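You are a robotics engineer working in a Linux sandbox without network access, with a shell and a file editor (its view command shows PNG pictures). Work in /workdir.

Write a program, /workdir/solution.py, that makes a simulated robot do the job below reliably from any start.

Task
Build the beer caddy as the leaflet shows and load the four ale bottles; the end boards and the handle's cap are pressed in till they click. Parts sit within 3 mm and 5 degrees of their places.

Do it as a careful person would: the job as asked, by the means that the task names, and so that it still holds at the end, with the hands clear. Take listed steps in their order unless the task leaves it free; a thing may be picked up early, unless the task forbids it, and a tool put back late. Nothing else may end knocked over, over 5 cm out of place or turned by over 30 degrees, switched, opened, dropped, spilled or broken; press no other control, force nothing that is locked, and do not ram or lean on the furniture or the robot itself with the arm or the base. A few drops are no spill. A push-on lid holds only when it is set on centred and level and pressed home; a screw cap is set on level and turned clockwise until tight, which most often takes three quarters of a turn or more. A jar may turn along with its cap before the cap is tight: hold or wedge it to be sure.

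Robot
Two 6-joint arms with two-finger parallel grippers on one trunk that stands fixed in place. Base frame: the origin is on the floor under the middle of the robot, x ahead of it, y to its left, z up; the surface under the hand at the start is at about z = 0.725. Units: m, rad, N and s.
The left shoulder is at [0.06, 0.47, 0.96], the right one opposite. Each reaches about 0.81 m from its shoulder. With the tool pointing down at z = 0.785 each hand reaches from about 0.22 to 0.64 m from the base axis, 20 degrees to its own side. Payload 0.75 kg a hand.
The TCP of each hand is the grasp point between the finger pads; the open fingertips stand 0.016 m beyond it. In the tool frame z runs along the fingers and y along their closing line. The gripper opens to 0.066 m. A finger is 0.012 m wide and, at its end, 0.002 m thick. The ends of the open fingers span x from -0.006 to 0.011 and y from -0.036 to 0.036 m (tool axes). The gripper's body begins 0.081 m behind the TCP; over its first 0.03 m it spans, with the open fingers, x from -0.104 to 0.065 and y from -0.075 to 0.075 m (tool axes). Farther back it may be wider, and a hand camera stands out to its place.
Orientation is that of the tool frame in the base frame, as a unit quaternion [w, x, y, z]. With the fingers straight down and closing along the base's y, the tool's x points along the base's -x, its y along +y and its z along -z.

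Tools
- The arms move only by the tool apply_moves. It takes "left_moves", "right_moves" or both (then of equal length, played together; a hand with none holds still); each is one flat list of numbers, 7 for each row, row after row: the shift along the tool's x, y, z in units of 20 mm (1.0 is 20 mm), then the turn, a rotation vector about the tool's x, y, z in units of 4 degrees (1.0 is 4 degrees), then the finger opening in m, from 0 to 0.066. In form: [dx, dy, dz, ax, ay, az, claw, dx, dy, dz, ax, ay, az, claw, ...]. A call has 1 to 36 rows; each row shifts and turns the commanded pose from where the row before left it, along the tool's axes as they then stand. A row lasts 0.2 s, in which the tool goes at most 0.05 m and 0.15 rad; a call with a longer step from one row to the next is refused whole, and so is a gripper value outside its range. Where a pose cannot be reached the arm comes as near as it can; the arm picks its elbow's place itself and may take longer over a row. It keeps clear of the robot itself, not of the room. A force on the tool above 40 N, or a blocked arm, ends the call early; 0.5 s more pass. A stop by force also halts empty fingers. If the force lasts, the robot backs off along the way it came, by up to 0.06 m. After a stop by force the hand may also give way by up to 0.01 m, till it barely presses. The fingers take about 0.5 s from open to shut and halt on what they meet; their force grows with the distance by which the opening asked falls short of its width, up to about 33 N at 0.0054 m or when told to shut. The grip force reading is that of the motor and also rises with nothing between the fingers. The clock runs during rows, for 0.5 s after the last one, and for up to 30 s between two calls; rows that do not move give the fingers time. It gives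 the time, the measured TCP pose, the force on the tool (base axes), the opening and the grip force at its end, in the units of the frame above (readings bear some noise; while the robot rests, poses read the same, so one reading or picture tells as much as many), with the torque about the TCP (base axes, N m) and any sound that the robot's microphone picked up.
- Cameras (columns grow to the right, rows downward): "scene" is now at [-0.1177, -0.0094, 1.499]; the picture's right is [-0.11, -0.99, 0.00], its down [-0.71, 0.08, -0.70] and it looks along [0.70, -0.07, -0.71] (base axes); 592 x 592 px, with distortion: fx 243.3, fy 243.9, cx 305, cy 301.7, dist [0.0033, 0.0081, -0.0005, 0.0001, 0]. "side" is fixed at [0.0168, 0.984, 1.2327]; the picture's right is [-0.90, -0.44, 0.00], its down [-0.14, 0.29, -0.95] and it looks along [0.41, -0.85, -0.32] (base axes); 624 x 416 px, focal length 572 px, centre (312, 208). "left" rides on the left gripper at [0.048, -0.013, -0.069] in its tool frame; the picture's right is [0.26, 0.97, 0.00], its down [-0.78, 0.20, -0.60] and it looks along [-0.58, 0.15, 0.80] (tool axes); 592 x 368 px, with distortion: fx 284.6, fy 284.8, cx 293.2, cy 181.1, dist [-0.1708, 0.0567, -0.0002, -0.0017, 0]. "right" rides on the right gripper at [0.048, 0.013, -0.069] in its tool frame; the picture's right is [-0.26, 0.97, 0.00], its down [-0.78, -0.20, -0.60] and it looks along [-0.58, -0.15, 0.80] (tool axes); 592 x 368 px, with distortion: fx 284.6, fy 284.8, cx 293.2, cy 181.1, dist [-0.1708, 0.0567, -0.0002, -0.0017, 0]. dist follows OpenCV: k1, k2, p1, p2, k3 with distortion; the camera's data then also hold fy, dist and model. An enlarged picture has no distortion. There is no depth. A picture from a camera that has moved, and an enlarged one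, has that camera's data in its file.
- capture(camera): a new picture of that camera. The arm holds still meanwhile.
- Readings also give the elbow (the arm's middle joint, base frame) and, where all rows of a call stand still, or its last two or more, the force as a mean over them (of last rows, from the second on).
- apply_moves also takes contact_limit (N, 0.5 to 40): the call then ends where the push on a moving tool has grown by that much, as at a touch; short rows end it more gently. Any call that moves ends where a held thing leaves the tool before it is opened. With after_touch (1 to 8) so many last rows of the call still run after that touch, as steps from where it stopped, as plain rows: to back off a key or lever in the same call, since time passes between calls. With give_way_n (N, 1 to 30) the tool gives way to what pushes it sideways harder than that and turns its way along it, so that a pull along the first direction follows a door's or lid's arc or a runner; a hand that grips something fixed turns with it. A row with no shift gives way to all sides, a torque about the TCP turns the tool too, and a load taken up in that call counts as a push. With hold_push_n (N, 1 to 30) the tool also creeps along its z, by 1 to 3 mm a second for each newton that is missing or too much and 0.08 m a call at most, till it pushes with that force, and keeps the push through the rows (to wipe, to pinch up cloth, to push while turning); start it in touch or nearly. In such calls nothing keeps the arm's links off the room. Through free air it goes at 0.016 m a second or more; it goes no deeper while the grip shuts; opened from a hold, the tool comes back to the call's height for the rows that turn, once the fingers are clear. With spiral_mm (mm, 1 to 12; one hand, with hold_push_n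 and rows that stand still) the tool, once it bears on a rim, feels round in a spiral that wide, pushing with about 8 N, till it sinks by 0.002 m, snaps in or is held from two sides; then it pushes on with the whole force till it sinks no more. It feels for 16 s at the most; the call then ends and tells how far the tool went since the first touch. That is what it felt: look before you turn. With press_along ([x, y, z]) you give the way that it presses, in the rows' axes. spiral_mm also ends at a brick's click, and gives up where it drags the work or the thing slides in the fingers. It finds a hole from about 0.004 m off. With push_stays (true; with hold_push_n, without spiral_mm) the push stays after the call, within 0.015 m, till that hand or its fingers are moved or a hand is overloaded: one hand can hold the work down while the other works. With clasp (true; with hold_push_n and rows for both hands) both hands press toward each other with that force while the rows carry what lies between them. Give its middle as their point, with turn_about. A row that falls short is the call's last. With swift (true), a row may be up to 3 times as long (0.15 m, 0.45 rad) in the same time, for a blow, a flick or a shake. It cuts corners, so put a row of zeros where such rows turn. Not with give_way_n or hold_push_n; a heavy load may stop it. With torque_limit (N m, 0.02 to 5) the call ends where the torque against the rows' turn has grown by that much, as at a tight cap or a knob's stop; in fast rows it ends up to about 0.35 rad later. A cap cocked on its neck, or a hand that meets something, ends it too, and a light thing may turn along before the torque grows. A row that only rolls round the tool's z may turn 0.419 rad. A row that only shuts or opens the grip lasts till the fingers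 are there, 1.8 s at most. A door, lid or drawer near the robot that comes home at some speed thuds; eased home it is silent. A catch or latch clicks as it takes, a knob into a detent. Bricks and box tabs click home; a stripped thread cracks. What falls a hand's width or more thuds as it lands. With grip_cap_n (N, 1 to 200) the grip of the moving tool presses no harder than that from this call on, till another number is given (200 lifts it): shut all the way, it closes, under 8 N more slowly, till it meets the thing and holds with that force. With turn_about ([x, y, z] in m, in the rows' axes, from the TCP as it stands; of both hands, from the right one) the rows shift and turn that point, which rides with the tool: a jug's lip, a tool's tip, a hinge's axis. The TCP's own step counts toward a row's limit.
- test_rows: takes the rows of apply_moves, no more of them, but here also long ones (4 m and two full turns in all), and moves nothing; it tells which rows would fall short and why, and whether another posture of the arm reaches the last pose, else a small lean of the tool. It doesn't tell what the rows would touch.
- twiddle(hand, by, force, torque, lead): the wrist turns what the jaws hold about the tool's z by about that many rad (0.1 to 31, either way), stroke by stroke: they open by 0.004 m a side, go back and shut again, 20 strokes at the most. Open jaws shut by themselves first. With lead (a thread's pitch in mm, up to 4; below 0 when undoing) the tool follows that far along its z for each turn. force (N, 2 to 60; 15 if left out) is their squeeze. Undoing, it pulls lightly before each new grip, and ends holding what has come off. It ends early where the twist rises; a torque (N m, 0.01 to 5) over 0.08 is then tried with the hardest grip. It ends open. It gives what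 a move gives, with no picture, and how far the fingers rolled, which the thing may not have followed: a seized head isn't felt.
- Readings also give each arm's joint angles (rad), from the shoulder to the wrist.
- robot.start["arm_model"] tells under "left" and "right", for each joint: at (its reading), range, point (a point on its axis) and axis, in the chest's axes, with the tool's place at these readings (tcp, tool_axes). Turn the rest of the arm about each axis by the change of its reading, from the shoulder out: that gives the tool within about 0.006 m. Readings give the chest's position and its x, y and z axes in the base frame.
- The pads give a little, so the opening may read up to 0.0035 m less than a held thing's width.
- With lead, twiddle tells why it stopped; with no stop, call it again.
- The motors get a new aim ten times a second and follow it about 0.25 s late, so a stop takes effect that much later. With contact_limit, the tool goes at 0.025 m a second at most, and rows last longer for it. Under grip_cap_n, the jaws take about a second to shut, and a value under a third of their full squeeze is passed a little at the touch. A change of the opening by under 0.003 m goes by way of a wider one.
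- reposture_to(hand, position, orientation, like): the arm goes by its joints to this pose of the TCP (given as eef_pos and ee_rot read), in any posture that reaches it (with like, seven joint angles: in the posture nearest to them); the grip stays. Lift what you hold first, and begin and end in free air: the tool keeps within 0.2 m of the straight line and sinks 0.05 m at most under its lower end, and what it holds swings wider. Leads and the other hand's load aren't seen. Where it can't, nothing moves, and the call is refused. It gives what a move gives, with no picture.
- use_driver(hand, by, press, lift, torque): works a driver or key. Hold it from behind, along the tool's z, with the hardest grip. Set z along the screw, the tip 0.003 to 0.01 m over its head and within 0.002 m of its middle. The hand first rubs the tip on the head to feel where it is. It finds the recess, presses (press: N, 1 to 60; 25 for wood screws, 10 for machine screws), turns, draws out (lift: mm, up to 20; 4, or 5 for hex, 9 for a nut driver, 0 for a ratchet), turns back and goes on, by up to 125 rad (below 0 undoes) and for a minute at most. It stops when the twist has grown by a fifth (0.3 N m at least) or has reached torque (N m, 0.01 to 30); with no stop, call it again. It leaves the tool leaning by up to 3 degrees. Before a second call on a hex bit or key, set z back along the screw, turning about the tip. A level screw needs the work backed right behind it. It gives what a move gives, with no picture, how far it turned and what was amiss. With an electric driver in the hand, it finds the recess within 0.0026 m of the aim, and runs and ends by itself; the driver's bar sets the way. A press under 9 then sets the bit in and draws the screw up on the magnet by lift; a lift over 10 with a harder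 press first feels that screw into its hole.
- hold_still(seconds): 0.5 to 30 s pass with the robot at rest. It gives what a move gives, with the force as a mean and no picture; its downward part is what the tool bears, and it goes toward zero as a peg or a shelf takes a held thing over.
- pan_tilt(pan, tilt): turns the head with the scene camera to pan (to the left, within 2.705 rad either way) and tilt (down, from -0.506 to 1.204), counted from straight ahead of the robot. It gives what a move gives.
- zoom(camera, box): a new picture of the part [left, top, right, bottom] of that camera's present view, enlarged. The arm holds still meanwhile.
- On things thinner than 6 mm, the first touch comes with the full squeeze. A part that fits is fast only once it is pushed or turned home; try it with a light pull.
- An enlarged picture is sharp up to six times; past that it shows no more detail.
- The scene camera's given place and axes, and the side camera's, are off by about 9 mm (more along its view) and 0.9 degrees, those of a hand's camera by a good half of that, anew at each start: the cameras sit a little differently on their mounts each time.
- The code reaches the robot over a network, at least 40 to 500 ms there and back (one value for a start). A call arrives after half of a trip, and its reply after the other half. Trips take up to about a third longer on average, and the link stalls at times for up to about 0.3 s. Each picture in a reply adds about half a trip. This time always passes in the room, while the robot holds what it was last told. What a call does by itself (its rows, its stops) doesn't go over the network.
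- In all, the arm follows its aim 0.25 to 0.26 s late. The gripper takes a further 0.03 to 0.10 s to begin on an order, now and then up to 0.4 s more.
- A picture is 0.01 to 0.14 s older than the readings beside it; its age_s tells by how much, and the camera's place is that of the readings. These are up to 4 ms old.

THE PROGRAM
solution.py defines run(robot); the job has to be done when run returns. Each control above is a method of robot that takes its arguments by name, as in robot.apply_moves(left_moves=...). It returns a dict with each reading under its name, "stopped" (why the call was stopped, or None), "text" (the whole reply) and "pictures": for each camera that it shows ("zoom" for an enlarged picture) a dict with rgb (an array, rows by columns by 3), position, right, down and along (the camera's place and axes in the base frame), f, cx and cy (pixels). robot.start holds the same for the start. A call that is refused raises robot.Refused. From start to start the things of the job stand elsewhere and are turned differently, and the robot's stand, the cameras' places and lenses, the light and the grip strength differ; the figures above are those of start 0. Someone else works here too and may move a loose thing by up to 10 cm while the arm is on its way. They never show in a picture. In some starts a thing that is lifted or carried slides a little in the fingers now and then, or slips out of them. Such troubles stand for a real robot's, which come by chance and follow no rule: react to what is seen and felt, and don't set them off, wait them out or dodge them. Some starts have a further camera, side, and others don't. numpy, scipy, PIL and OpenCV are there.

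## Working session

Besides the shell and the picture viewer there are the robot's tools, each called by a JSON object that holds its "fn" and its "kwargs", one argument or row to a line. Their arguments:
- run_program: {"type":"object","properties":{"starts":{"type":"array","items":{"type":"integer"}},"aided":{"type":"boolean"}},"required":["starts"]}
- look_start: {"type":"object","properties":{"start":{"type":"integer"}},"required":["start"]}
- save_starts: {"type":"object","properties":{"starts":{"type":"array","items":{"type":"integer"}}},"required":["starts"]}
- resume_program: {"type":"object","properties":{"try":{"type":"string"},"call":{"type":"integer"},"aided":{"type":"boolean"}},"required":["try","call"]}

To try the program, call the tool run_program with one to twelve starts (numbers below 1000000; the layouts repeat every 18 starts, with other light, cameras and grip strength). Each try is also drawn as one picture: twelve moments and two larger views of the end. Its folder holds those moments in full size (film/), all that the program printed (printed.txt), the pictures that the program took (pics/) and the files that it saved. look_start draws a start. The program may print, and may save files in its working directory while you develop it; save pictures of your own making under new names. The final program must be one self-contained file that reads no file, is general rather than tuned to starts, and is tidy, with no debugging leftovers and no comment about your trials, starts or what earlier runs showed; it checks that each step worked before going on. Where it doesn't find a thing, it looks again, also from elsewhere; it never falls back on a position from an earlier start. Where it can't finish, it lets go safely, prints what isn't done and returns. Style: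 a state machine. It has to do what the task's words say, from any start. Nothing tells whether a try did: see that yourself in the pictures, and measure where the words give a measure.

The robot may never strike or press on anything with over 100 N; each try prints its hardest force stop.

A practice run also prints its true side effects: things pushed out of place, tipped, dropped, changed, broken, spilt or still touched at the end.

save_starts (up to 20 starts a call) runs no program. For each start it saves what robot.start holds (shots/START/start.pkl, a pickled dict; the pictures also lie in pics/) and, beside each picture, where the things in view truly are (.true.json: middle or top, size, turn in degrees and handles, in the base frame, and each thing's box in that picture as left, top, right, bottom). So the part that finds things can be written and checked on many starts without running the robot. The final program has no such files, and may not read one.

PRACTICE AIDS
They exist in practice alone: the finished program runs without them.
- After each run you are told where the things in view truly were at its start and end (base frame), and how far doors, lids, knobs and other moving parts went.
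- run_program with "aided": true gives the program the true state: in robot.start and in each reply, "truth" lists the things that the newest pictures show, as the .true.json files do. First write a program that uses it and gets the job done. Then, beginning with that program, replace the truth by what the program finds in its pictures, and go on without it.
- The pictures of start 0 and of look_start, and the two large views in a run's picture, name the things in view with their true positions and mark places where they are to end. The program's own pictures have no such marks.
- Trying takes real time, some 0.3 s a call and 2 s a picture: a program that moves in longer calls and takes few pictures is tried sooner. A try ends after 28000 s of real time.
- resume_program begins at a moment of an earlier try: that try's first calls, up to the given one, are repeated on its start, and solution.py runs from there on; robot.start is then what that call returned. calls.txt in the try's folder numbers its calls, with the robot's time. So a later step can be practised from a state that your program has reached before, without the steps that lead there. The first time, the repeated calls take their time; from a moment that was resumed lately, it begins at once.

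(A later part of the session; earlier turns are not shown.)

```bash
cd /workdir; cat src/k_job.py; cat src/f_arm.py
```

```text
# ---------------------------------------------------------------- the job

LEAFLET = [
    ("the right end board", "board", BoardFitting, shift((0, -0.082, 0.009))),
    ("the left end board", "board", BoardFitting, shift((0, 0.082, 0.009))),
    ("the back slat", "slat", SlatFitting, shift((0.0787, 0, 0.063))),
    ("the front slat", "slat", SlatFitting, shift((-0.0787, 0, 0.063))),
    ("the handle", "handle", HandleFitting, HANDLE_SEAT),
    ("the handle's cap", "cap", CapFitting, HANDLE_SEAT @ CAP_ON_HANDLE),
    ("the back left bottle", "bottle", BottleFitting, shift((0.041, 0.035, 0.008))),
    ("the back right bottle", "bottle", BottleFitting, shift((0.041, -0.035, 0.008))),
    ("the front left bottle", "bottle", BottleFitting, shift((-0.041, 0.035, 0.008))),
    ("the front right bottle", "bottle", BottleFitting, shift((-0.041, -0.035, 0.008))),
]

RACK_PLACES = [("slat", shift((-0.04, 0, 0.008))), ("slat", shift((0.005, 0, 0.008))),
               ("board", pose(rot(np.pi / 2 * Z), (0.052, 0, 0.008))),
               ("board", pose(rot(np.pi / 2 * Z), (0.102, 0, 0.008))),
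               ("handle", pose(rot(np.pi / 2 * X), (-0.095, 0.085, 0.026)))]

State = enum.Enum("State", "FIND_BASE CALIBRATE FIND_PARTS CHOOSE LOCATE PLAN HOIST GRASP HAND_OVER CARRY FIT RELEASE "
                           "CHECK MEND INSPECT RECOVER GIVE_UP DONE")


class Job:
    """The state machine. Each state is a method of the same name that returns the next state."""

    MOST_SETBACKS = 8

    def __init__(self, robot):
        self.scene, self.state = Scene(robot), State.FIND_BASE
        self.base, self.rack, self.brink, *_ = self.scene.lost = [
            self.scene.add(name) for name in ("base", "rack", "brink", *["bottle"] * 4, "cap")]
        for name, place in RACK_PLACES:
            self.scene.add(name, self.rack, place)
        self.station = self.transfer = self.checker = None
        self.finished, self.out_of_sight, self.mended, self.setbacks = {}, [], {}, 0

    def step(self):
        try:
            self.state = getattr(self, self.state.name.lower())()
        except (Setback, self.scene.robot.Refused) as trouble:
            print(f"{self.state.name}: {trouble}")
            self.setbacks += 1
            if isinstance(trouble, DeadEnd):
                self.scene.squeeze = min(self.scene.squeeze + 4 * MM, 10 * MM)
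            self.state = State.RECOVER if self.setbacks < self.MOST_SETBACKS else State.GIVE_UP

    def loose(self, *names):
        """The parts of these kinds that are still to be built in, the nearest first."""
        built_in = [transfer.part for transfer in self.finished.values()]
        return sorted((part for part in self.scene.parts if part.name in names and part not in built_in),
                      key=lambda part: part.middle()[0] - 0.3 * part.middle()[1])

    def find(self, part):
        """Makes sure of where a part is, and searches for it if it isn't where it was."""
        scene = self.scene
        if part not in scene.lost:
            if scene.confirm(part):
                return
            if part.parent:
                self.find(part.parent)
                if scene.confirm(part):
                    return
        transfer, hints = self.transfer, [part.world()]
        handled = transfer and transfer.part is part and transfer.begun
        if handled:
            hints += [transfer.berth.world(transfer.seat), transfer.origin]
        way = np.linspace(*(apply(T, part.shape.middle()) for T in (hints[0], hints[-1])), 5)
        if part.name in TIPPING and (handled or part.name not in RESTS):
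            Salvage(scene, [part], way, hints).run([])
        else:
            Search(scene, [part], way, hints).run([scene.free_arm(part.middle()).camera, *scene.fixed])

    def search(self, name):
        """Finds the parts of a kind that haven't been seen yet."""
        missing = [part for part in self.scene.named(name) if part in self.scene.lost]
        if missing:
            Search(self.scene, missing).run(self.scene.fixed)

    def roll_call(self):
        """Looks again for each loose part that has gone from the fixed cameras' sight."""
        scene, unseen = self.scene, self.loose("bottle", "cap")
        before = scene.belief.save()
        for camera in scene.fixed:
            if unseen:
                unseen = list(itertools.compress(unseen, ~scene.look(camera, *unseen)))
        scene.belief.restore(before)
        for part in unseen:
            if part not in self.out_of_sight:
                self.find(part)
        self.out_of_sight = unseen

    def find_base(self):
        scene = self.scene
        for arm in scene.arms:
            picture = scene.snap(arm.camera, apply(arm.tool.world(), arm.fingers.shape.edges[:, :3]), 0.012)
            scene.belief.fit(picture, [arm.fingers], list, 0.5)
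        Search(scene, [self.base]).run([] if self.setbacks else scene.fixed)
        return State.CALIBRATE

    def calibrate(self):
        """Each arm learns its errors from views of the base."""
        scene = self.scene
        for arm in scene.arms:
            scene.other(arm).retire()
            tried, good = [], 0
            while arm.slop and good < 4:
                good += scene.view(arm, self.base, distances=(0.28, 0.46), heights=(50, 88), unlike=tried[-3:]).all()
                tried.append(arm.q)
                if len(tried) > good + 3:
                    raise Setback("the base isn't seen where it was")
            arm.slop = 0
        return State.FIND_PARTS

    def find_parts(self):
        """Finds the rest of the kit and the bench's front edge, and picks the station where both hands can build."""
        scene = self.scene
        for camera in scene.fixed:
            scene.look(camera, self.base)
        self.search("rack")
        if self.brink in scene.lost:
            Search(scene, [self.brink], self.base.middle() - 0.18 * X).run([scene.right.camera])
        front, rack_y = scene.room[:2, 3] = self.brink.world()[0, 3], self.rack.middle()[1]
        self.search("bottle")
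        self.search("cap")
        self.station = shift((max(front + 0.098, 0.34), np.clip(0, rack_y - 0.25, rack_y - 0.218), BENCH_Z))
        return State.CHOOSE

    def choose(self):
        """Takes up the next thing to do: making room, moving the base within reach, or a step of the leaflet."""
        scene = self.scene
        if self.setbacks >= self.MOST_SETBACKS:
            return State.GIVE_UP
        if "the base" not in self.finished:
            for part in self.loose("bottle") + self.loose("cap"):
                if self.station_gap(part.name, part.middle()) < -0.005:
                    if not self.put_aside(part):
                        raise DeadEnd(f"there is no place to put the {part.name} aside")
                    return State.LOCATE
            self.transfer = Transfer(scene, "the base", self.base, None, self.station)
            return State.LOCATE
        self.base.relabel(self.station)
        for transfer in self.doubtful_joints():
            if self.mended.get(transfer) != scene.pops and scene.pops < self.MOST_SETBACKS:
                self.transfer, self.mended[transfer] = transfer, scene.pops
                return State.MEND
        for title, name, kind, seat in LEAFLET:
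            if title not in self.finished:
                options = [kind(scene, title, part, self.base, seat) for part in self.loose(name)]
                direct = (option for option in options if option.plan() and len(option.holds) == 1)
                self.transfer = next(direct, options[0])
                return State.LOCATE
        return State.INSPECT

    def doubtful_joints(self):
        """All that was clicked in, if one joint has popped open and hasn't clicked since."""
        joints = [transfer for transfer in self.finished.values() if transfer.CLICKS]
        return joints if self.scene.clicks - self.scene.pops < len(joints) else []

    def station_gap(self, name, spots):
        """How far a part that stands at these spots keeps out of the room needed for building."""
        half = (0.15, 0.165) if name == "bottle" else (0.135, 0.15)
        return (np.abs(spots - self.station[:3, 3])[..., :2] - half).max(-1)

    def free_spots(self, part):
        """Spots on the bench, to the right of the station, where the part could wait; the best first."""
        room, radius = self.scene.room, part.shape.corners[:, 0].max()
        spots = apply(room, grid(np.arange(15 + radius / MM, 295, 10), range(-560, -100, 10), [0]))
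        gaps = np.min([np.abs(apply(inv(self.base.world()), spots)[:, :2]).max(1) - 0.1 - radius,
                       spots[:, 1] - room[1, 3] + 0.59 - radius,
                       self.station_gap(part.name, spots) + 0.015,
                       *(np.linalg.norm((spots - other.middle())[:, :2], axis=1) - 0.03 - radius
                         for other in self.loose("bottle", "cap") if other is not part)], 0)
        ways = np.linalg.norm((spots - part.middle())[:, :2], axis=1)
        costs = ways - 6 * np.minimum(gaps, 0.05) + spots[:, 0] * (1 if part.name == "cap" else -1)
        costs[(gaps < 0.015) | (ways < 0.04) | (spots[:, 1] > self.station[1, 3] - 0.09)] = np.inf
        while np.isfinite(costs.min()):
            spot = spots[costs.argmin()]
            costs[np.linalg.norm(spots - spot, axis=1) < 0.035] = np.inf
            yield shift(spot)

    def put_aside(self, part, helps=lambda: True):
        """Takes up moving the part to a free spot where that helps; tells whether there is one."""
        was, options = part.T, []
        for rank, spot in for_at_most(40, zip(range(14), self.free_spots(part))):
            part.T = spot
            useful = helps()
            part.T = was
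            transfer = Transfer(self.scene, None, part, None, spot)
            if useful and transfer.plan():
                options.append((transfer.cost + 0.7 * rank, transfer))
                if transfer.cost < 4 or len(options) == 4:
                    break
        if options:
            self.transfer = min(options, key=lambda option: option[0])[1]
        return bool(options)

    def locate(self):
        self.roll_call()
        self.find(self.transfer.part)
        return State.PLAN

    def plan(self):
        transfer = self.transfer
        if transfer.lies_flat() and WEIGHTS[transfer.part.name] > 1:
            return State.HOIST
        if transfer.plan():
            if not transfer.arm:
                return State.GRASP
            return State.CARRY if len(transfer.holds) == 1 else State.HAND_OVER
        if transfer.arm and transfer.title and self.setbacks >= 3:
            self.transfer = transfer.way_back()
            return State.PLAN
        bottles = [part for part in self.loose("bottle") if part is not transfer.part]
        if bottles and not transfer.arm and transfer.plan(ignore=bottles):
            orders = (order for count in range(len(bottles)) for order in itertools.permutations(bottles, count + 1))
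            for first, *others in for_at_most(50, orders):
                if transfer.plan([first, *others]) and self.put_aside(first, lambda: transfer.plan(others)):
                    return State.LOCATE
        raise DeadEnd(f"there is no way to move the {transfer.part.name}")

    def hoist(self):
        self.transfer.hoist()
        return State.PLAN

    def grasp(self):
        self.transfer.grasp()
        return State.PLAN

    def hand_over(self):
        self.transfer.hand_over()
        return State.PLAN

    def carry(self):
        self.transfer.carry()
        return State.FIT

    def fit(self):
        self.transfer.fit()
        return State.RELEASE

    def release(self):
        self.checker = self.transfer.release()
        return State.CHECK

    def check(self):
        transfer = self.transfer
        if not transfer.check(self.checker):
            raise Setback(f"the {transfer.part.name} doesn't sit in its place")
        if transfer.title:
            self.finished[transfer.title] = transfer
            self.setbacks = self.scene.squeeze = 0
        return State.CHOOSE

    def mend(self):
        """Presses a part home once more."""
        self.transfer.take_where_seated()
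        self.transfer.press(self.scene.clicks)
        return State.RELEASE

    def inspect(self):
        """Takes a last look at the whole caddy and brings the hands clear."""
        self.transfer = None
        self.find(self.base)
        for arm in self.scene.arms:
            arm.retire()
        print("Not done: a joint popped open." if self.doubtful_joints() else "The caddy is built and loaded.")
        return State.DONE

    def recover(self):
        """Frees the hands, finds out where things are now and takes the step up again."""
        scene, transfer = self.scene, self.transfer
        if self.station is None:
            return State.FIND_BASE
        if transfer is None:
            return State.CHOOSE
        transfer.stand_clear()
        if transfer.arm:
            if transfer.has_clicked():
                return State.RELEASE
            transfer.withdraw()
            transfer.reassess()
        else:
            self.find(transfer.part)
        if transfer.host:
            self.find(transfer.host)
        if not transfer.arm and transfer.is_seated():
            transfer.part.attach(transfer.host)
            self.checker = scene.free_arm(transfer.part.middle())
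            return State.CHECK
        in_the_way = self.station_gap(transfer.part.name, transfer.part.middle()) < 0
        return State.PLAN if transfer.arm or transfer.host and (in_the_way or self.setbacks < 2) else State.CHOOSE

    def give_up(self):
        """Puts a part that is still held back where it came from, and tells what is left to do."""
        transfer = self.transfer
        if transfer and transfer.arm and self.setbacks < self.MOST_SETBACKS + 3:
            if transfer.has_clicked():
                return State.RELEASE
            transfer.withdraw()
            self.transfer = transfer.way_back()
            return State.PLAN
        print("Not done:", ", ".join(title for title, *_ in LEAFLET if title not in self.finished))
        return State.DONE


def run(robot):
    job = Job(robot)
    while job.state is not State.DONE:
        job.step()
# ---------------------------------------------------------------- the arms

class Setback(Exception):
    """A step did not work."""


class DeadEnd(Setback):
    """There is no room for a step."""


class Obstacles:
    """Hulls and balls that an arm has to keep clear of."""

    def __init__(self, hulls, balls=()):
        self.hulls = [np.float32(hull) for hull in hulls]
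        self.planes = np.vstack(self.hulls)
        self.starts = np.cumsum([0] + [len(hull) for hull in hulls[:-1]])
        self.balls = np.reshape(balls, (-1, 4))

    def gaps(self, balls):
        """The free space round each ball, up to 5 cm."""
        centres, radii = np.float32(balls[..., :3].reshape(-1, 3)), balls[..., 3].ravel()
        gaps = radii + 0.05
        low, high = centres.min(0), centres.max(0)
        nearest = np.minimum(self.planes[:, :3] * low, self.planes[:, :3] * high).sum(1) + self.planes[:, 3]
        for hull, least in zip(self.hulls, np.maximum.reduceat(nearest, self.starts)):
            if least < 0.09:
                gaps = np.minimum(gaps, (hull[:, :3] @ centres.T + hull[:, 3:]).max(0))
        near = self.balls[((self.balls[:, :3] > low - 0.13) & (self.balls[:, :3] < high + 0.13)).all(1)]
        if len(near):
            gaps = np.minimum(gaps, (cdist(centres, near[:, :3]) - near[:, 3]).min(1))
        return (gaps - radii).reshape(balls.shape[:-1])


class Route:
    """A free way between two postures: random trees grow from both till they meet.

    Near its ends the way may be as tight as the ends are. A heavy load is kept level.
    """

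    def __init__(self, arm, ends, obstacles, hand, load):
        self.arm, self.ends, self.obstacles, self.hand = arm, np.array(ends), obstacles, hand
        self.weight, self.random = WEIGHTS[load.name] if load else 0, arm.scene.belief.random
        self.level = self.weight > 1
        self.anchors = arm.balls(self.ends, hand)
        self.tight = np.minimum(obstacles.gaps(self.anchors) - 3 * MM, 6 * MM)
        self.least_slack, self.margin = min(arm.linkage.slack(self.ends, self.weight).min() - 0.01, 0), 0

    def advance(self, a, b):
        """The free postures at the start of the leg from a to b, and whether that is all of it."""
        fine = self.arm.leg(a, b, 0.018, self.level)
        sound = ((self.arm.linkage.slack(fine, self.weight) > self.least_slack)
                 & (np.abs(np.diff([a, *fine], axis=0)).max(1) < 0.25))
        for first in range(0, len(fine), 12):
            balls = self.arm.balls(fine[first:first + 12], self.hand)
            away = np.linalg.norm(balls[:, None] - self.anchors, axis=3)
            needed = np.minimum((self.tight + 0.12 * away).min(1), self.margin)
            free = sound[first:first + 12] & (self.obstacles.gaps(balls) >= needed).all(1)
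            if not free.all():
                return fine[:first + free.argmin()], False
        return fine, True

    def sample(self, tree, scatter):
        """A posture near the tree or near the straight way."""
        random = self.random
        for _ in range(30):
            a, b = self.arm.pose_at(np.array([tree[random.integers(len(tree))][-1], self.ends[random.integers(2)]]))
            T = blend(a, b, random.uniform() ** 2) @ shift(-random.uniform(0, 0.08) * Z * (random.uniform() < 0.3))
            T[:3, :3] = rot(random.normal(0, 4 * scatter * random.uniform(), 3) * (Z if self.level else 1)) @ T[:3, :3]
            T[:3, 3] += scatter * (random.normal(size=3) * random.uniform() + random.uniform(0, 2) * Z)
            q = self.arm.posture(T)
            if self.arm.linkage.slack(q, self.weight) > 0.03:
                break
        return q

    def extend(self, tree, goal):
        """Grows the tree, a list of ways from its root, toward a posture; tells whether it got there."""
        way = tree[np.argmin(np.square(np.array([way[-1] for way in tree]) - goal) @ [4, 4, 2, 1, 1, 0.5])]
        free, arrived = self.advance(way[-1], goal)
        if arrived or len(free) > 3:
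            tree.append(way + [goal if arrived else free[-2]])
        return arrived

    def shortened(self, way):
        corners = [way.pop(0)]
        while way:
            farthest = next((k for k in range(len(way) - 1, 0, -1) if self.advance(corners[-1], way[k])[1]), 0)
            corners.append(way[farthest])
            way = way[farthest + 1:]
        return corners

    def find(self):
        trees = [[self.ends[0]]], [[self.ends[1]]]
        for count in range(1000):
            self.margin = np.interp(count, (60, 300), (0.022, 0.009))
            tree, other = trees[::(-1) ** count]
            size = len(tree)
            if count == 300:
                for corner in self.arm.last_way:
                    self.extend(tree, corner)
            elif count:
                self.extend(tree, self.sample(tree, np.interp(count, (0, 150), (0.04, 0.14))))
            if (not count or len(tree) > size) and self.extend(other, tree[-1][-1]):
                corners = self.arm.last_way = self.shortened(trees[0][-1] + trees[1][-1][-2::-1])
                pace = np.interp(self.weight, (0, 2, 5), (0.03, 0.02, 0.012))
                legs = [self.arm.leg(a, b, pace, self.level) for a, b in zip(corners, corners[1:])]
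                return [*np.vstack(legs), self.ends[1], self.ends[1]]
        return None


class Arm:
    """One arm with its camera. Postures are joint readings; poses are true ones, as believed.

    The joints are soft, so every command leads the wanted posture by what weight, friction and
    the wanted push take away from it.
    """

    PLAY = spread_of(0.6, 0.08)
    STIFFNESS = np.array([50, 260, 240, 60, 95, 25])
    FRICTION = np.array([3.5, 10, 5.5, 3, 3, 5]) * 1e-3
    SHIVER = np.outer([*np.linspace(3.6, 1, 12) * (-1) ** np.arange(12), 0, 0], [3, 13, -10, 4, 5, 6]) * 1e-3

    def __init__(self, scene, side):
        start, belief = scene.robot.start, scene.belief
        self.scene, self.side, self.held, self.claw = scene, side, None, OPEN
        self.grips, self.slop, self.bound_for, self.last_way, self.stopped_in = None, 0.02, [], [], []
        self.linkage = Linkage(start["arm_model"][side])
        self.root = shift(self.linkage.shoulder + start["chest position"])
        outward = np.sign(self.root[1, 3])
        self.home = pose(rot(-0.4 * outward * Z) @ rot(2.9 * Y), (0.35, 0.39 * outward, 1.06))
        self.shoulder = Frame(belief, None, self.root, spread_of((6, 4, 2), 0.3))
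        self.joints = Joints(belief, self.shoulder, self.linkage, np.array([0.7, 0.7, 0.7, 2.5, 3, 5]) * DEG)
        self.tool = Frame(belief, self.joints, np.eye(4), self.PLAY)
        self.fingers = Part(belief, "fingers", None, self.tool, spread=spread_of(0.5, 0.5))
        self.note(start)
        self.restart(self.root @ self.linkage.tool(self.q + self.droop(self.q)))
        picture = start["pictures"][side]
        self.mount = inv(self.reading) @ lens_pose(picture)
        self.camera = Camera(belief, side, picture, self.tool, self.mount, spread_of(4, 0.4))

    def restart(self, command):
        self.command, self.aim, self.settled = command, self.q, 0
        self.thrust = self.lag = np.zeros(6)

    def note(self, reply):
        w, *axis = reply[self.side + "_ee_rot"]
        self.read(pose(rot(unit(axis) * 2 * np.arctan2(norm(axis), w)), reply[self.side + "_eef_pos"]))
        self.width = reply[self.side + "_gripper_width"]
        self.fingers.shape = finger_shape(round(self.width, 3))

    def read(self, reading):
        self.reading, self.q = reading, self.linkage.solve(inv(self.root) @ reading)
        kept = np.exp(-norm(self.q - self.joints.read))
        self.tool.fade(kept, self.PLAY)
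        self.tool.T = blend(np.eye(4), self.tool.T, kept)
        self.joints.read = self.q
        self.joints.correct(0)

    def posture(self, T):
        return self.linkage.solve(inv(self.shoulder.T) @ T @ inv(self.tool.T)) - self.joints.offsets

    def pose_at(self, q):
        return self.shoulder.T @ self.linkage.tool(q + self.joints.offsets) @ self.tool.T

    def bringing(self, T):
        """The tool's pose that brings the held part to T."""
        return T @ inv(self.held.T)

    def hand(self):
        if self.held:
            return np.vstack([hand_balls(self.width), moved(self.held.shape.balls, self.held.T)])
        return hand_balls(self.claw)

    def balls(self, postures, hand):
        """Balls round the forearm and the hand, for each posture."""
        _, _, elbow, wrist, _, _, tool = self.linkage.links(postures + self.joints.offsets)
        along = np.linspace(0, 1, 9)[:, None]
        forearm = elbow[:, None, :3, 3] * (1 - along) + wrist[:, None, :3, 3] * along
        centres = np.concatenate([forearm, apply_each(tool, hand[:, :3])], 1)
        radii = np.broadcast_to(np.r_[np.full(9, 0.042), hand[:, 3] + self.slop], centres.shape[:2])
        return np.dstack([apply(self.shoulder.T, centres), radii])

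    def hulls(self):
        """What the arm hides from a camera."""
        links = self.linkage.links(self.q + self.joints.offsets)
        return (placed(GRIPPER.hulls + self.fingers.shape.hulls, self.shoulder.T @ links[6])
                + placed(FOREARM.hulls, self.shoulder.T @ links[4]))

    def clearance(self, postures, obstacles, hand):
        """The least free space in each posture; negative where the arm can't take it."""
        gaps = np.full(len(postures), -1.0)
        within = np.flatnonzero(self.linkage.slack(postures) > 0)
        for first in range(0, len(within), 60):
            some = within[first:first + 60]
            gaps[some] = obstacles.gaps(self.balls(postures[some], hand)).min(1)
        return gaps

    def give(self, q, *loads):
        """How far the joints yield to loads, each a link, a point on it and the force that it exerts."""
        frames = np.array(self.linkage.links(q))
        axes, torques = frames[np.arange(6), :3, Linkage.AXES], np.zeros(6)
        for link, point, force in loads:
            levers = apply(frames[link], point) - frames[:link, :3, 3]
            torques[:link] += (axes[:link] * (levers @ skew(force))).sum(1)
        return torques * self.linkage.signs / self.STIFFNESS

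    def droop(self, q):
        loads = [(link, ZERO, weight * Z) for link, weight in Linkage.WEIGHTS.items()]
        if self.held:
            loads.append((6, apply(self.held.T, self.held.shape.middle()), WEIGHTS[self.held.name] * Z))
        return self.give(q, *loads)

    def rows(self, postures):
        """The commands, each a pose and an opening, that take the arm through these postures."""
        leading = np.array([q + self.droop(q) + self.lag for q in postures])
        return [(T, self.claw) for T in self.root @ self.linkage.tool(leading)]

    def moves(self, rows):
        """The rows as steps from the last command, in the form that the robot takes."""
        moves = []
        for T, claw in rows:
            step = twist_of(inv(self.command) @ T)
            step /= max(1, norm(step[:3]) / 0.049, norm(step[3:]) / 0.148)
            moves += np.r_[step[:3] / 0.02, step[3:] / (4 * DEG), claw].tolist()
            self.command = self.command @ nudge(step)
        return moves

    def follow(self, postures):
        self.aim = postures[-1]
        self.thrust = self.lag = np.zeros(6)
        self.scene.play({self: self.rows(postures)})

    def leg(self, a, b, pace, straight):
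        """Postures from a to b that start and end gently; pace is the tool's way in a row."""
        A, *_, B = stages = self.linkage.tool(np.linspace(a, b, 2 if straight else 6))
        way = sum(max(norm((T - S)[:3, 3]), 0.36 * angle_between(S, T)) for S, T in zip(stages, stages[1:]))
        shares = ramp(max(way / pace, np.abs(a - b).max() / 0.11))
        if not straight:
            return a + np.outer(shares, b - a)
        return self.linkage.solve(np.array([blend(A, B, share) for share in shares]))

    def nearby(self, T):
        """The posture for a pose that is to be reached in a straight line, where only the fingers may touch."""
        q = self.posture(T)
        obstacles = self.scene.obstacles(ignore=[self.held, *self.scene.lost])
        now, then = obstacles.gaps(self.balls(np.array([self.aim, q]), GRIPPER.balls)).min(1)
        slack = self.linkage.slack(self.leg(self.aim, q, 0.01, True)).min()
        if slack < -0.095 or np.abs(q - self.aim).max() > 3 or then < min(now, 0) - 6 * MM:
            self.restart(self.command)
            raise Setback(f"the {self.side} arm can't get there")
        return q

    def stroke(self, T, *pushes, pace=0.005, dwell=2):
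        """Rows for a slow straight move to T that builds up pushes, each a point of the tool and a force."""
        q = self.nearby(T)
        thrust = self.give(q, *[(6, point, force) for point, force in pushes])
        path = self.leg(self.aim + self.thrust, q + thrust, pace, True)
        path += self.FRICTION * np.tanh((q + thrust - self.q) / 0.004)
        self.aim, self.thrust = q, thrust
        return self.rows([*path] + [path[-1]] * dwell + [q + thrust] * bool(dwell))

    def glide(self, T, *pushes, pace=0.005):
        self.scene.play({self: self.stroke(T, *pushes, pace=pace)})

    def allow_for_lag(self):
        """Makes further strokes lead by most of what the last one, in free air, fell short."""
        self.lag = np.clip(self.lag + 0.7 * (self.aim - self.q), -0.015, 0.015)

    def settle(self, T):
        """Brings the tool to rest at T in free air; a dying shiver frees the joints from their friction."""
        for _ in range(3):
            q = self.nearby(T)
            self.follow([*self.leg(self.aim, q, 0.012, True), *(q + self.SHIVER)])
            self.settled += 1
            shown = self.root @ self.linkage.tool(self.q + self.droop(self.q))
            self.command = blend(self.command, shown, max(1 / self.settled, 0.4))
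            if self.miss(T) < 2 * MM:
                break

    def miss(self, T):
        return norm(twist_of(inv(T) @ self.tool.world()) * [1, 1, 1, 0.1, 0.1, 0.1])

    def grip(self, opening):
        self.claw = opening
        self.scene.play({self: self.rows([self.aim + self.thrust] * 5)})

    def has_hold(self):
        return abs(self.width - self.grips.width) < 6 * MM

    def let_go(self):
        self.held, self.thrust = None, np.zeros(6)
        self.grip(self.grips.opening)

    def travel(self, T):
        ends, obstacles = np.array([self.aim, self.posture(T)]), self.scene.obstacles(self)
        if obstacles.gaps(self.balls(ends, self.hand())).min() < 0:
            obstacles = self.scene.obstacles(self, ignore=self.scene.lost)
        route = Route(self, ends, obstacles, self.hand(), self.held)
        postures = route.tight[1].min() > -0.015 and route.find()
        if not postures:
            raise Setback(f"the {self.side} arm has no free way")
        self.follow(postures)

    def back_off(self, by):
        self.glide(self.pose_at(self.aim) @ shift(-by * Z), pace=0.008)

    def retire(self):
        if not self.held and self.miss(self.home) > 0.05:
            self.travel(self.home)
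```

```bash
cd /workdir; cat src/e_belief.py; cat dev/live.py dev/tr.py
```

```text
# ---------------------------------------------------------------- what is believed to be where

class Belief:
    """The joint covariance of the errors of all frames."""

    def __init__(self):
        self.frames, self.cov = [], np.zeros((0, 0))
        self.random = np.random.default_rng(0)

    def correct(self, error):
        for member in self.frames:
            member.correct(error[member.states])

    def save(self):
        return self.cov.copy(), [member.save() for member in self.frames]

    def restore(self, saved):
        self.cov = saved[0].copy()
        for member, own in zip(self.frames, saved[1]):
            member.restore(own)

    def fit(self, picture, parts, hulls, least):
        """Fits the parts' edges to the picture; keeps the result if that share of them is met."""
        before, fit = self.save(), Fit(self, picture, parts, hulls)
        share = fit.run()
        if share is not None and share >= least:
            self.cov = self.cov - fit.gain
        else:
            self.restore(before)
        return share


class Frame:
    """A pose on a parent frame (None: the room), with six error states in the belief."""

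    measurable = np.ones(6)

    def __init__(self, belief, parent, T, spread):
        self.belief, self.states = belief, slice(len(belief.cov), len(belief.cov) + 6)
        belief.frames.append(self)
        belief.cov = np.pad(belief.cov, (0, 6))
        self.gain = np.eye(6)
        self.reset(parent, T, spread)

    def reset(self, parent, T, spread):
        self.parent, self.T = parent, T
        self.fade(0, spread)

    def fade(self, kept, spread):
        cov = self.belief.cov
        cov[self.states] *= kept
        cov[:, self.states] *= kept
        self.loosen(spread * np.sqrt(1 - kept ** 2))

    def loosen(self, spread, about=np.eye(4)):
        """Allows for a motion of the given spread, in the axes of a frame placed on this one."""
        motion = self.measurable[:, None] * adjoint(about) * spread
        self.belief.cov[self.states, self.states] += motion @ motion.T

    def world(self):
        return self.T if self.parent is None else self.parent.world() @ self.T

    def seen_from(self, other):
        return self.world() if other is None else inv(other.world()) @ self.world()

    def jacobian(self, other=None):
        """How this frame moves, in its own axes and against the other one, with the error states."""
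        if self.parent is None:
            J = np.zeros((6, len(self.belief.cov)))
        else:
            J = adjoint(inv(self.T)) @ self.parent.jacobian()
        J[:, self.states] += self.gain
        return J if other is None else J - adjoint(other.seen_from(self)) @ other.jacobian()

    def doubt(self, other=None, about=np.eye(4)):
        J = adjoint(inv(about)) @ self.jacobian(other)
        return np.sqrt(np.abs(np.diag(J @ self.belief.cov @ J.T)))

    def attach(self, parent):
        change = np.eye(len(self.belief.cov))
        change[self.states] = self.jacobian(parent)
        self.belief.cov = change @ self.belief.cov @ change.T
        self.parent, self.T = parent, self.seen_from(parent)

    def pin(self, other, T, spread, about=np.eye(4)):
        """Takes it as measured, within spread, that this frame stands at T on the other one."""
        lever, cov = adjoint(inv(about)), self.belief.cov
        J = lever @ self.jacobian(other)
        gain = np.linalg.solve(J @ cov @ J.T + np.diag(spread ** 2), J @ cov).T
        self.belief.correct(gain @ twist_of(inv(self.seen_from(other) @ about) @ T @ about))
        cov = cov - gain @ J @ cov
        self.belief.cov = (cov + cov.T) / 2

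    def correct(self, error):
        self.T = self.T @ nudge(error)

    def save(self):
        return self.T

    def restore(self, saved):
        self.T = saved


class Joints(Frame):
    """The end of a linkage; its error states are the offsets of the joints' readings."""

    def __init__(self, belief, parent, linkage, spread):
        super().__init__(belief, parent, np.eye(4), spread)
        self.linkage, self.read, self.offsets = linkage, np.zeros(6), np.zeros(6)

    def correct(self, error):
        self.restore(self.offsets + error)

    def save(self):
        return self.offsets

    def restore(self, saved):
        self.offsets = saved
        self.T, self.gain = self.linkage.tool(self.read + saved), self.linkage.jacobian(self.read + saved)


class Part(Frame):
    def __init__(self, belief, name, shape, parent=None, T=np.eye(4), spread=np.zeros(6)):
        self.name, self.shape = name, shape
        super().__init__(belief, parent, T, spread)
        if len(SYMMETRIES.get(name, ())) > 2:
            self.measurable = np.array([1, 1, 1, 1, 1, 0])

    def relabel(self, T):
        """Of the frames that describe the part equally well, takes the one nearest to T."""
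        now = self.world()
        spin = min(SYMMETRIES[self.name], key=lambda spin: angle_between(now @ spin, T))
        change = np.eye(len(self.belief.cov))
        change[self.states, self.states] = adjoint(inv(spin))
        self.T, self.belief.cov = self.T @ spin, change @ self.belief.cov @ change.T

    def tilt(self):
        return np.arccos(np.clip(self.world()[2, 2], -1, 1))

    def loosen(self, spread, about=np.eye(4)):
        """The light cap hardly tilts in the fingers or on the handle."""
        super().loosen(spread * np.repeat([1, 0.1 if self.name == "cap" and self.parent else 1], 3), about)

    def pin_upright(self, spread, about):
        """Takes it that the part hangs about plumb from a frame placed on it."""
        now = self.world()
        plumb = turn(np.cross(now[:3, 2], Z), (now @ about)[:3, 3]) @ now
        self.pin(None, plumb, np.array([1, 1, 1, spread, spread, 1]), about)

    def hulls(self):
        return placed(self.shape.hulls, self.world())

    def corners(self):
        return apply(self.world(), self.shape.corners)

    def middle(self):
        return apply(self.world(), self.shape.middle())


class Camera(Frame):
    def __init__(self, belief, name, picture, parent, T, spread):
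        super().__init__(belief, parent, T, spread)
        self.name, self.lens, self.bulge = name, Lens(picture, 2), picture.get("dist", [0, 0])[:2]

    def box(self, points, border):
        """The part of the view that shows the points with a border round them."""
        lens, seen = self.lens, apply(inv(self.world()), points)
        depth = np.maximum(seen[:, 2:], 0.05)
        flat = np.clip(seen[:, :2] / depth, -1.2, 1.2)
        square = (flat ** 2).sum(1, keepdims=True)
        pixels = lens.f * flat * (1 + square * (self.bulge[0] + square * self.bulge[1])) + lens.centre
        pixels = np.clip(pixels, 0, lens.size)
        scale = lens.f / np.median(depth)
        half = np.maximum(np.ptp(pixels, axis=0) / 2 + border * scale + 10, [0.06 * scale, 0.038 * scale])
        middle = (pixels.min(0) + pixels.max(0)) / 2
        return [int(edge / 2) for edge in np.clip([middle - half, middle + half], 0, lens.size).ravel()]


class Fit:
    """One update of the belief: a random search within its doubt, then robust least squares."""

    FEWEST = 14

    def __init__(self, belief, picture, parts, hulls):
        self.belief, self.picture, self.parts, self.hulls = belief, picture, parts, hulls
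        J = self.jacobian()
        values, vectors = np.linalg.eigh(J @ belief.cov @ J.T)
        self.basis = belief.cov @ J.T @ vectors[:, values > 1e-12] / np.sqrt(values[values > 1e-12])
        self.moved = np.zeros(self.basis.shape[1])
        self.outline = self.gain = None

    def jacobian(self):
        return np.vstack([part.jacobian(self.picture.camera) for part in self.parts])

    def poses(self):
        return [part.seen_from(self.picture.camera) for part in self.parts]

    def trace(self):
        self.outline = Outline(self.picture, [part.shape for part in self.parts], self.poses(), self.hulls())
        return len(self.outline) >= self.FEWEST

    def step(self, by):
        self.moved += by
        self.belief.correct(self.basis @ by)
        self.outline.move(self.poses())

    def search(self, widest):
        """Anneals a swarm of guesses, up to widest pixels off, on the distances to the picture's edges."""
        random, outline = self.belief.random, self.outline
        some = random.permutation(len(outline))[:220]
        flow = outline.flow[some].reshape(2 * len(some), -1) @ self.jacobian() @ self.basis
        _, sizes, ways = np.linalg.svd(flow / np.sqrt(len(some)), full_matrices=False)
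        sizes, ways = sizes[sizes > 0.7][:9], ways[sizes > 0.7][:9]
        reach = np.minimum(sizes, widest)
        if norm(reach) < 2:
            return
        flow, pixels = np.float32(ways @ flow.T), np.float32(outline.pixels[some])
        count = int(np.clip(60 * np.prod(np.maximum(reach / 3, 1)), 600, 40000))
        swarm = random.normal(size=(count, len(ways))) * 1.3 * reach / sizes
        for level in 12 * 0.72 ** np.arange(7):
            if level > 2 * norm(reach):
                continue
            for used, kept in ((45, 1500), (220, int(10 * level))):
                if len(swarm) > kept:
                    shifts = (np.float32(swarm) @ flow[:, :2 * used]).reshape(len(swarm), -1, 2)
                    distance = self.picture.edge_distance(pixels[:used] + shifts, outline.normals[some[:used]])
                    surprise = ((swarm + ways @ self.moved) ** 2).sum(1)
                    swarm = swarm[np.argsort(np.minimum(distance / level, 1).mean(1) + 0.003 * surprise)[:kept]]
            best, young = swarm[0], np.repeat(swarm, 1200 // len(swarm), 0)
            swarm = np.vstack([swarm, young + random.normal(size=young.shape) / np.hypot(1.5, 2.5 * sizes / level)])
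        self.step(best @ ways)

    def run(self):
        """The share of the visible edges that the picture bears out; None if too few are in view."""
        for widest in (np.inf, 4):
            if self.trace():
                self.search(widest)
        if not self.trace():
            return None
        outline, prior = self.outline, np.eye(len(self.moved))
        for spread in (2.5, 1.8, 1.3, 1.0, 1.0):
            offsets, strength = self.picture.match(outline.pixels, outline.normals, spread)
            motion, step = self.jacobian() @ self.basis, 0 * self.moved
            for _ in range(3):
                misses = offsets - outline.slope @ motion @ step
                weights = strength * outline.apart / (1 + (misses / (0.8 * spread)) ** 2) ** 2
                normal, pull = outline.information(weights, offsets)
                after = np.linalg.inv(prior + motion.T @ normal @ motion)
                step = after @ (motion.T @ pull - self.moved)
            self.step(step)
        self.gain = self.basis @ (prior - (after + after.T) / 2) @ self.basis.T
        self.met = np.minimum(3 * strength, 1) * (np.abs(misses) < np.hypot(0.9, 0.4 * MM * outline.scale))
        by_chance = 0.3 * norm(self.moved) / np.sqrt(len(outline))
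        return np.average(self.met, weights=outline.length * outline.apart + 1e-6) - by_chance


"""runs the job with logging, saving of states, and optional truth"""
from off import *
import glob
def log_methods():
    def wrap(cls,name,after):
        f=getattr(cls,name)
        def g(self,*a,**k):
            r=f(self,*a,**k); after(self,*a); return r
        setattr(cls,name,g)
    def w(T,*a):
        e=rotvec((T.part.seen_from(T.host)@inv(T.seat))[:3,:3])/DEG
        print('  watch',Rec.cur.n,'off',*(T.offsets()*1e3).round(1),'rot',e.round(1),'doubt',(T.part.doubt(T.host,shift(T.lead))*1e3).round(1)[:3],'caddy',(T.host.T[:2,3]*1e3).round(1),(rotvec(T.host.T[:3,:3])[2]/DEG).round(1))
    wrap(Transfer,'watch',w)
    wrap(Arm,'grip',lambda a,o:print('  grip',a.side,Rec.cur.n,o,'->',round(a.width*1e3,1)))
    wrap(Transfer,'hook',lambda T,*a:print('  hook',Rec.cur.n,a[2]*1e3,a[3]*1e3))
    wrap(Transfer,'wiggle',lambda T,*a:print('  wiggle',a[0]*1e3//.1/10,a[1],a[3]*1e3))
    def seated(T):
        m=shift(T.part.shape.middle()); print('  seated?',(twist_of(inv(T.seat@m)@T.part.seen_from(T.host)@m)/[MM,MM,MM,DEG,DEG,DEG]).round(1))
    wrap(Transfer,'is_seated',seated)
    _t=Scene.track
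    def track(S,pic,part,members,st):
        b=part.seen_from(pic.camera)@shift(part.shape.middle()); SH.clear(); r=_t(S,pic,part,members,st)
        d=twist_of(inv(b)@part.seen_from(pic.camera)@shift(part.shape.middle()))
        print('      see',Rec.cur.n,pic.camera.name,part.name,'ok' if r else 'NO',' '.join(SH),'moved %.1f mm %.1f deg'%(norm(d[:3])*1e3,norm(d[3:])/DEG)); return r
    Scene.track=track; _r=Fit.run
    def run(F):
        s=_r(F); SH.append('%.2f/%d/z%.0f'%(s or 0,len(F.outline),norm(F.moved))); return s
    Fit.run=run
SH=[]; VERBOSE[0]=False; log_methods()
def near_truth(J,part):
    c=[T for k,T in truth_objs(list(J.scene.robot.truth)+[dict(name='parts rack',centre=[9,9,9],yaw=0)]) if k==part.name]
    return c and min(c,key=lambda T:norm(T[:3,3]-part.world()[:3,3]))
_g=Search.guesses
def _guesses(Q,c,m):
    for T,s in _g(Q,c,m): Q.G.append((T[:2,3]*1e3).round().astype(int).tolist()+[int(s*100)]); yield T,s
_s=Search.spot
def _spot(Q,p):
    c=Q.views[-1]; Q.G=[]; SH.clear(); shs=[]; _l=Scene.look
    def look(*a): shs.extend(SH); return _l(*a)
    Scene.look=look; r=_s(Q,p); Scene.look=_l
    print('   spot',Rec.cur.n,c.picture.camera.name,p.name,r and (p.T[:2,3]*1e3).round(),*[str(g).replace(' ','')+s[:4] for g,s in zip(Q.G[:3],shs or SH)]); return r
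Search.guesses=_guesses; Search.spot=_spot
def go(robot,cls=Job,resume=None,stop=None,prep=None,limit=3300,most=5):
    t0=time.time()
    if resume:
        Rec(robot,resume[1]); J=pickle.load(open(glob.glob('/workdir/runs/%s*/state_%d.pkl'%resume)[0],'rb'))
        for p in J.scene.parts: p.shape=SHAPES[p.name]
        for a in J.scene.arms: a.grips=getattr(a,'grips',None) or J.transfer and GRIPS[J.transfer.part.name]
    else: J=cls(Rec(robot))
    if prep: prep(J)
    R=Rec.cur; out=R.out
    try:
        while J.state is not State.DONE:
            T=J.transfer; extra=''
            if J.state in (State.GRASP,State.HAND_OVER): extra=' > '.join('%s%s z%s'%(h.arm.side[0],(h.grip[:3,3]*1e3).round().astype(int),(h.at@h.grip)[:3,2].round(1))+str(h.posture().round(1)) for h in T.holds)
            print(J.state.name,'call',R.n,'t',round(R.t),'cpu',round(time.process_time()),T and (T.title or 'aside '+T.part.name),extra)
            pickle.dump(J,open('state_%d.pkl'%R.n,'wb'))
            if stop and stop(J) or os.path.exists('/workdir/STOP') or time.process_time()>500 or time.time()-t0>limit or J.setbacks>=most: break
            J.step()
    except Exception:
        import traceback; traceback.print_exc(file=sys.stdout); traceback.print_exc(limit=-1,file=out)
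    print('END',J.state.name,'call',R.n,'t',round(R.t),'cpu',round(time.process_time()),'finished',len(J.finished)); print(J.state.name,len(J.finished),file=out)
"""watch lines with the true offsets: run from to"""
from harness import *
import glob
d=glob.glob('/workdir/runs/%s*'%sys.argv[1])[0]; a,b=map(int,sys.argv[2:4]); L={l[0]:l for l in load(d+'/log.pkl')}; title=''
for l in open(d+'/log.txt'):
    m=re.match(r'([A-Z_]+) call (\d+) t (\d+) cpu \d+ (.*?)( [lr]\[.*)?\s*$',l)
    if m: title=m[4]; n=int(m[2])
    if l.startswith('  watch'): n=int(l.split()[1])
    if not a<=n<=b: continue
    if l.startswith('  watch'):
        _,name,_,seat=[x for x in LEAFLET if x[0]==title][0]; tr=[t for k in range(n-3,n+1) for t in L[k][3].get('truth') or []]
        B=[t for t in tr if t['name']=='caddy base'][-1]; R=rot(((B['yaw']+180)%180-90)*DEG*Z); want=apply(seat,SHAPES[name].middle())
        c=min([t for t in tr if name in t['name'].split()],key=lambda t:norm((R.T@(np.array(t['centre'])-B['centre'])+.011*Z-want)*[1,1,.1])); r=[L[k][3] for k in range(n-5,n) if L[k][1]!='zoom'][-1]
        side='left' if r['left_grasp_force']>10 else 'right'
        print(re.sub(r'\s+',' ',l[:l.index('doubt')])[7:],'true',((R.T@(np.array(c['centre'])-B['centre'])+.011*Z-want)*1e3).round().astype(int),c['tilt'],'F',r[side+'_ft_force'])
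    elif re.match('  (wiggle|hook)|[A-Z_]+:|GRASP|HAND_OVER',l): print(l.strip()[:140],end=' ' if l[0]==' ' else '\n')
```

```bash
cd /workdir; grep -n -A25 -E '^GRASP call 18[0-9]' runs/049_start143/log.txt | cut -c1-200 | head -70; sed -n 1,140p src/b_shapes.py | grep -n -i -A22 'def rack' ; grep -n -A45 '^GRIPS\b' src/*.py | cut -c1-170
```

```text
173:GRASP call 185 t 486 cpu 25 the left end board l[  2   0 120] z[-0.1 -0.7 -0.7][ 0.4  0.6  1.6  0.9  0.9 -1.9]
174-      see 189 left board ok 0.89/108/z2 moved 2.0 mm 0.3 deg
175-  grip left 191 0 -> 11.5
176-      see 193 left board NO 0.59/39/z2 0.54/54/z2 0.39/52/z2 moved 0.0 mm 0.0 deg
177-PLAN call 193 t 513 cpu 26 the left end board 
178-CARRY call 193 t 513 cpu 26 the left end board 
179-FIT call 195 t 526 cpu 26 the left end board 
180-      see 197 right base NO 0.24/587/z2 0.25/585/z3 0.26/583/z2 moved 0.0 mm 0.0 deg
181-      see 197 right board NO 0.35/287/z4 0.35/286/z3 0.50/340/z6 0.76/331/z5 moved 0.0 mm 0.0 deg
182-      see 198 left base NO 0.00/0/z0 0.00/0/z0 0.00/0/z0 moved 0.0 mm 0.0 deg
183-      see 198 left board NO 0.49/49/z4 0.48/54/z4 0.54/59/z3 moved 0.0 mm 0.0 deg
184-      see 199 scene base NO 0.24/692/z2 0.26/702/z2 0.28/698/z3 moved 0.0 mm 0.0 deg
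185-      see 199 scene board NO 0.18/333/z5 0.30/320/z3 0.25/323/z3 moved 0.0 mm 0.0 deg
186-FIT: the caddy isn't seen where it was
187-RECOVER call 199 t 530 cpu 28 the left end board 
188-      see 200 left board NO 0.52/58/z3 0.58/57/z3 0.46/56/z2 moved 0.0 mm 0.0 deg
189-      see 202 right board NO 0.31/338/z2 0.31/338/z3 0.34/310/z2 0.34/309/z2 moved 0.0 mm 0.0 deg
190-      see 204 right base NO 0.23/682/z2 0.23/672/z1 0.26/660/z3 moved 0.0 mm 0.0 deg
191-      see 206 right base NO 0.21/891/z3 0.22/878/z4 0.25/882/z3 moved 0.0 mm 0.0 deg
192-   spot 207 right base False [232,-96,32]0.31 [286,-60,30]0.28 [340,-54,30]0.25
193-   spot 208 scene base False [418,-60,43]0.28 [358,-84,41]0.30 [322,408,41]0.75
194-   spot 209 side base False [292,-84,40]0.32 [376,-90,39]0.32 [388,-90,39]0.33
195-   spot 211 right base False [340,-90,43]0.40 [394,-54,41]0.36 [340,-48,39]0.30
196-RECOVER: the right arm has no place to look from
197-RECOVER call 211 t 563 cpu 36 the left end board 
198-      see 212 left board NO 0.49/57/z2 0.52/52/z3 0.50/56/z2 moved 0.0 mm 0.0 deg
src/i_plan.py:49:GRIPS = dict(
src/i_plan.py-50-    base=pinches(None, 46, 62, unit([(41, 35, 0), (-41, 35, 0)]), -Z, [(0, 0, 14)], range(-30, 31, 10),
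src/i_plan.py-51-                 lambda x, y, z, tilt: tilt / 60, reach=16),
src/i_plan.py-52-    board=pinches("board", 12, 28, [Y], -Z,
src/i_plan.py-53-                  [(0, 0, 160), (0, 0, 135), (0, 0, 118), (15, 0, 120), (-15, 0, 120), (35, 0, 115), (-35, 0, 115)],
src/i_plan.py-54-                  range(-90, 91, 15), lambda x, y, z, tilt: (x / 18) ** 2 + tilt / 300, back=80),
src/i_plan.py-55-    slat=pinches("slat", 8, 26, [X], -Z, [(0, y, 31) for y in range(-60, 61, 15)], range(-70, 71, 10),
src/i_plan.py-56-                 lambda x, y, z, tilt: abs(y) / 60 + tilt / 300, reach=3),
src/i_plan.py-57-    handle=pinches("handle", 30, 48, [X], Z, [(0, 0, -6)], range(20, 101, 10),
src/i_plan.py-58-                   lambda x, y, z, tilt: abs(tilt - 60) / 200, reach=4),
src/i_plan.py-59-    cap=pinches("cap", 30, 48, [X], -Z, [(0, 0, 11)], range(0, 71, 10),
src/i_plan.py-60-                lambda x, y, z, tilt: tilt / 200 + max(tilt - 50, 0) / 4, reach=9),
src/i_plan.py-61-    bottle=pinches("bottle", 26, 46, [X], -Z, [(0, 0, z) for z in (163, 184, 192, 199)], range(20, 81, 10),
src/i_plan.py-62-                   lambda x, y, z, tilt: abs(tilt - 55) / 100 + ((z - 184) / 14) ** 2, reach=5, back=50))
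src/i_plan.py-63-GRIPS_WHEN_FLAT = dict(
src/i_plan.py-64-    board=pinches("board", 46.6, 60, [X], Y, [(0, 0, 186)], range(-30, 31, 15),
src/i_plan.py-65-                  lambda x, y, z, tilt: tilt / 30, reach=11, makeshift=True),
src/i_plan.py-66-    slat=pinches("slat", 40, 49, [Z], X, [(0, y, 20) for y in range(-60, 61, 15)], range(-45, 46, 15),
src/i_plan.py-67-                 lambda x, y, z, tilt: abs(y) / 60 + tilt / 100, reach=13, makeshift=True),
src/i_plan.py-68-    bottle=pinches("bottle", 28, 48, [X], -Z, [(0, 0, 199)], range(45, 136, 15),
src/i_plan.py-69-                   lambda x, y, z, tilt: abs(tilt - 90) / 100, reach=3))
src/i_plan.py-70-POKES = pinches(None, 0, 5, [X], Z, [(0, 0, -13.2)], range(0, 41, 10), lambda x, y, z, tilt: tilt / 40, reach=16.5)
src/i_plan.py-71-
src/i_plan.py-72-
src/i_plan.py-73-@dataclasses.dataclass
src/i_plan.py-74-class Berth:
src/i_plan.py-75-    """Where a part is to go or lies: equally good poses on a host, and the hand's way in, as shifts from them."""
src/i_plan.py-76-    host: Part
src/i_plan.py-77-    seats: np.ndarray
src/i_plan.py-78-    entry: list
src/i_plan.py-79-
src/i_plan.py-80-    def axes(self):
src/i_plan.py-81-        return self.host.world() if self.host else np.eye(4)
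src/i_plan.py-82-
src/i_plan.py-83-    def world(self, seat, offset=ZERO):
src/i_plan.py-84-        return self.axes() @ shift(offset) @ seat
src/i_plan.py-85-
src/i_plan.py-86-    def gate(self, seat):
src/i_plan.py-87-        return self.world(seat, self.entry[0])
src/i_plan.py-88-
src/i_plan.py-89-
src/i_plan.py-90-@dataclasses.dataclass
src/i_plan.py-91-class Hold:
src/i_plan.py-92-    """An arm's grip on a part that stands at a pose."""
src/i_plan.py-93-    arm: Arm
src/i_plan.py-94-    kind: Grips
```

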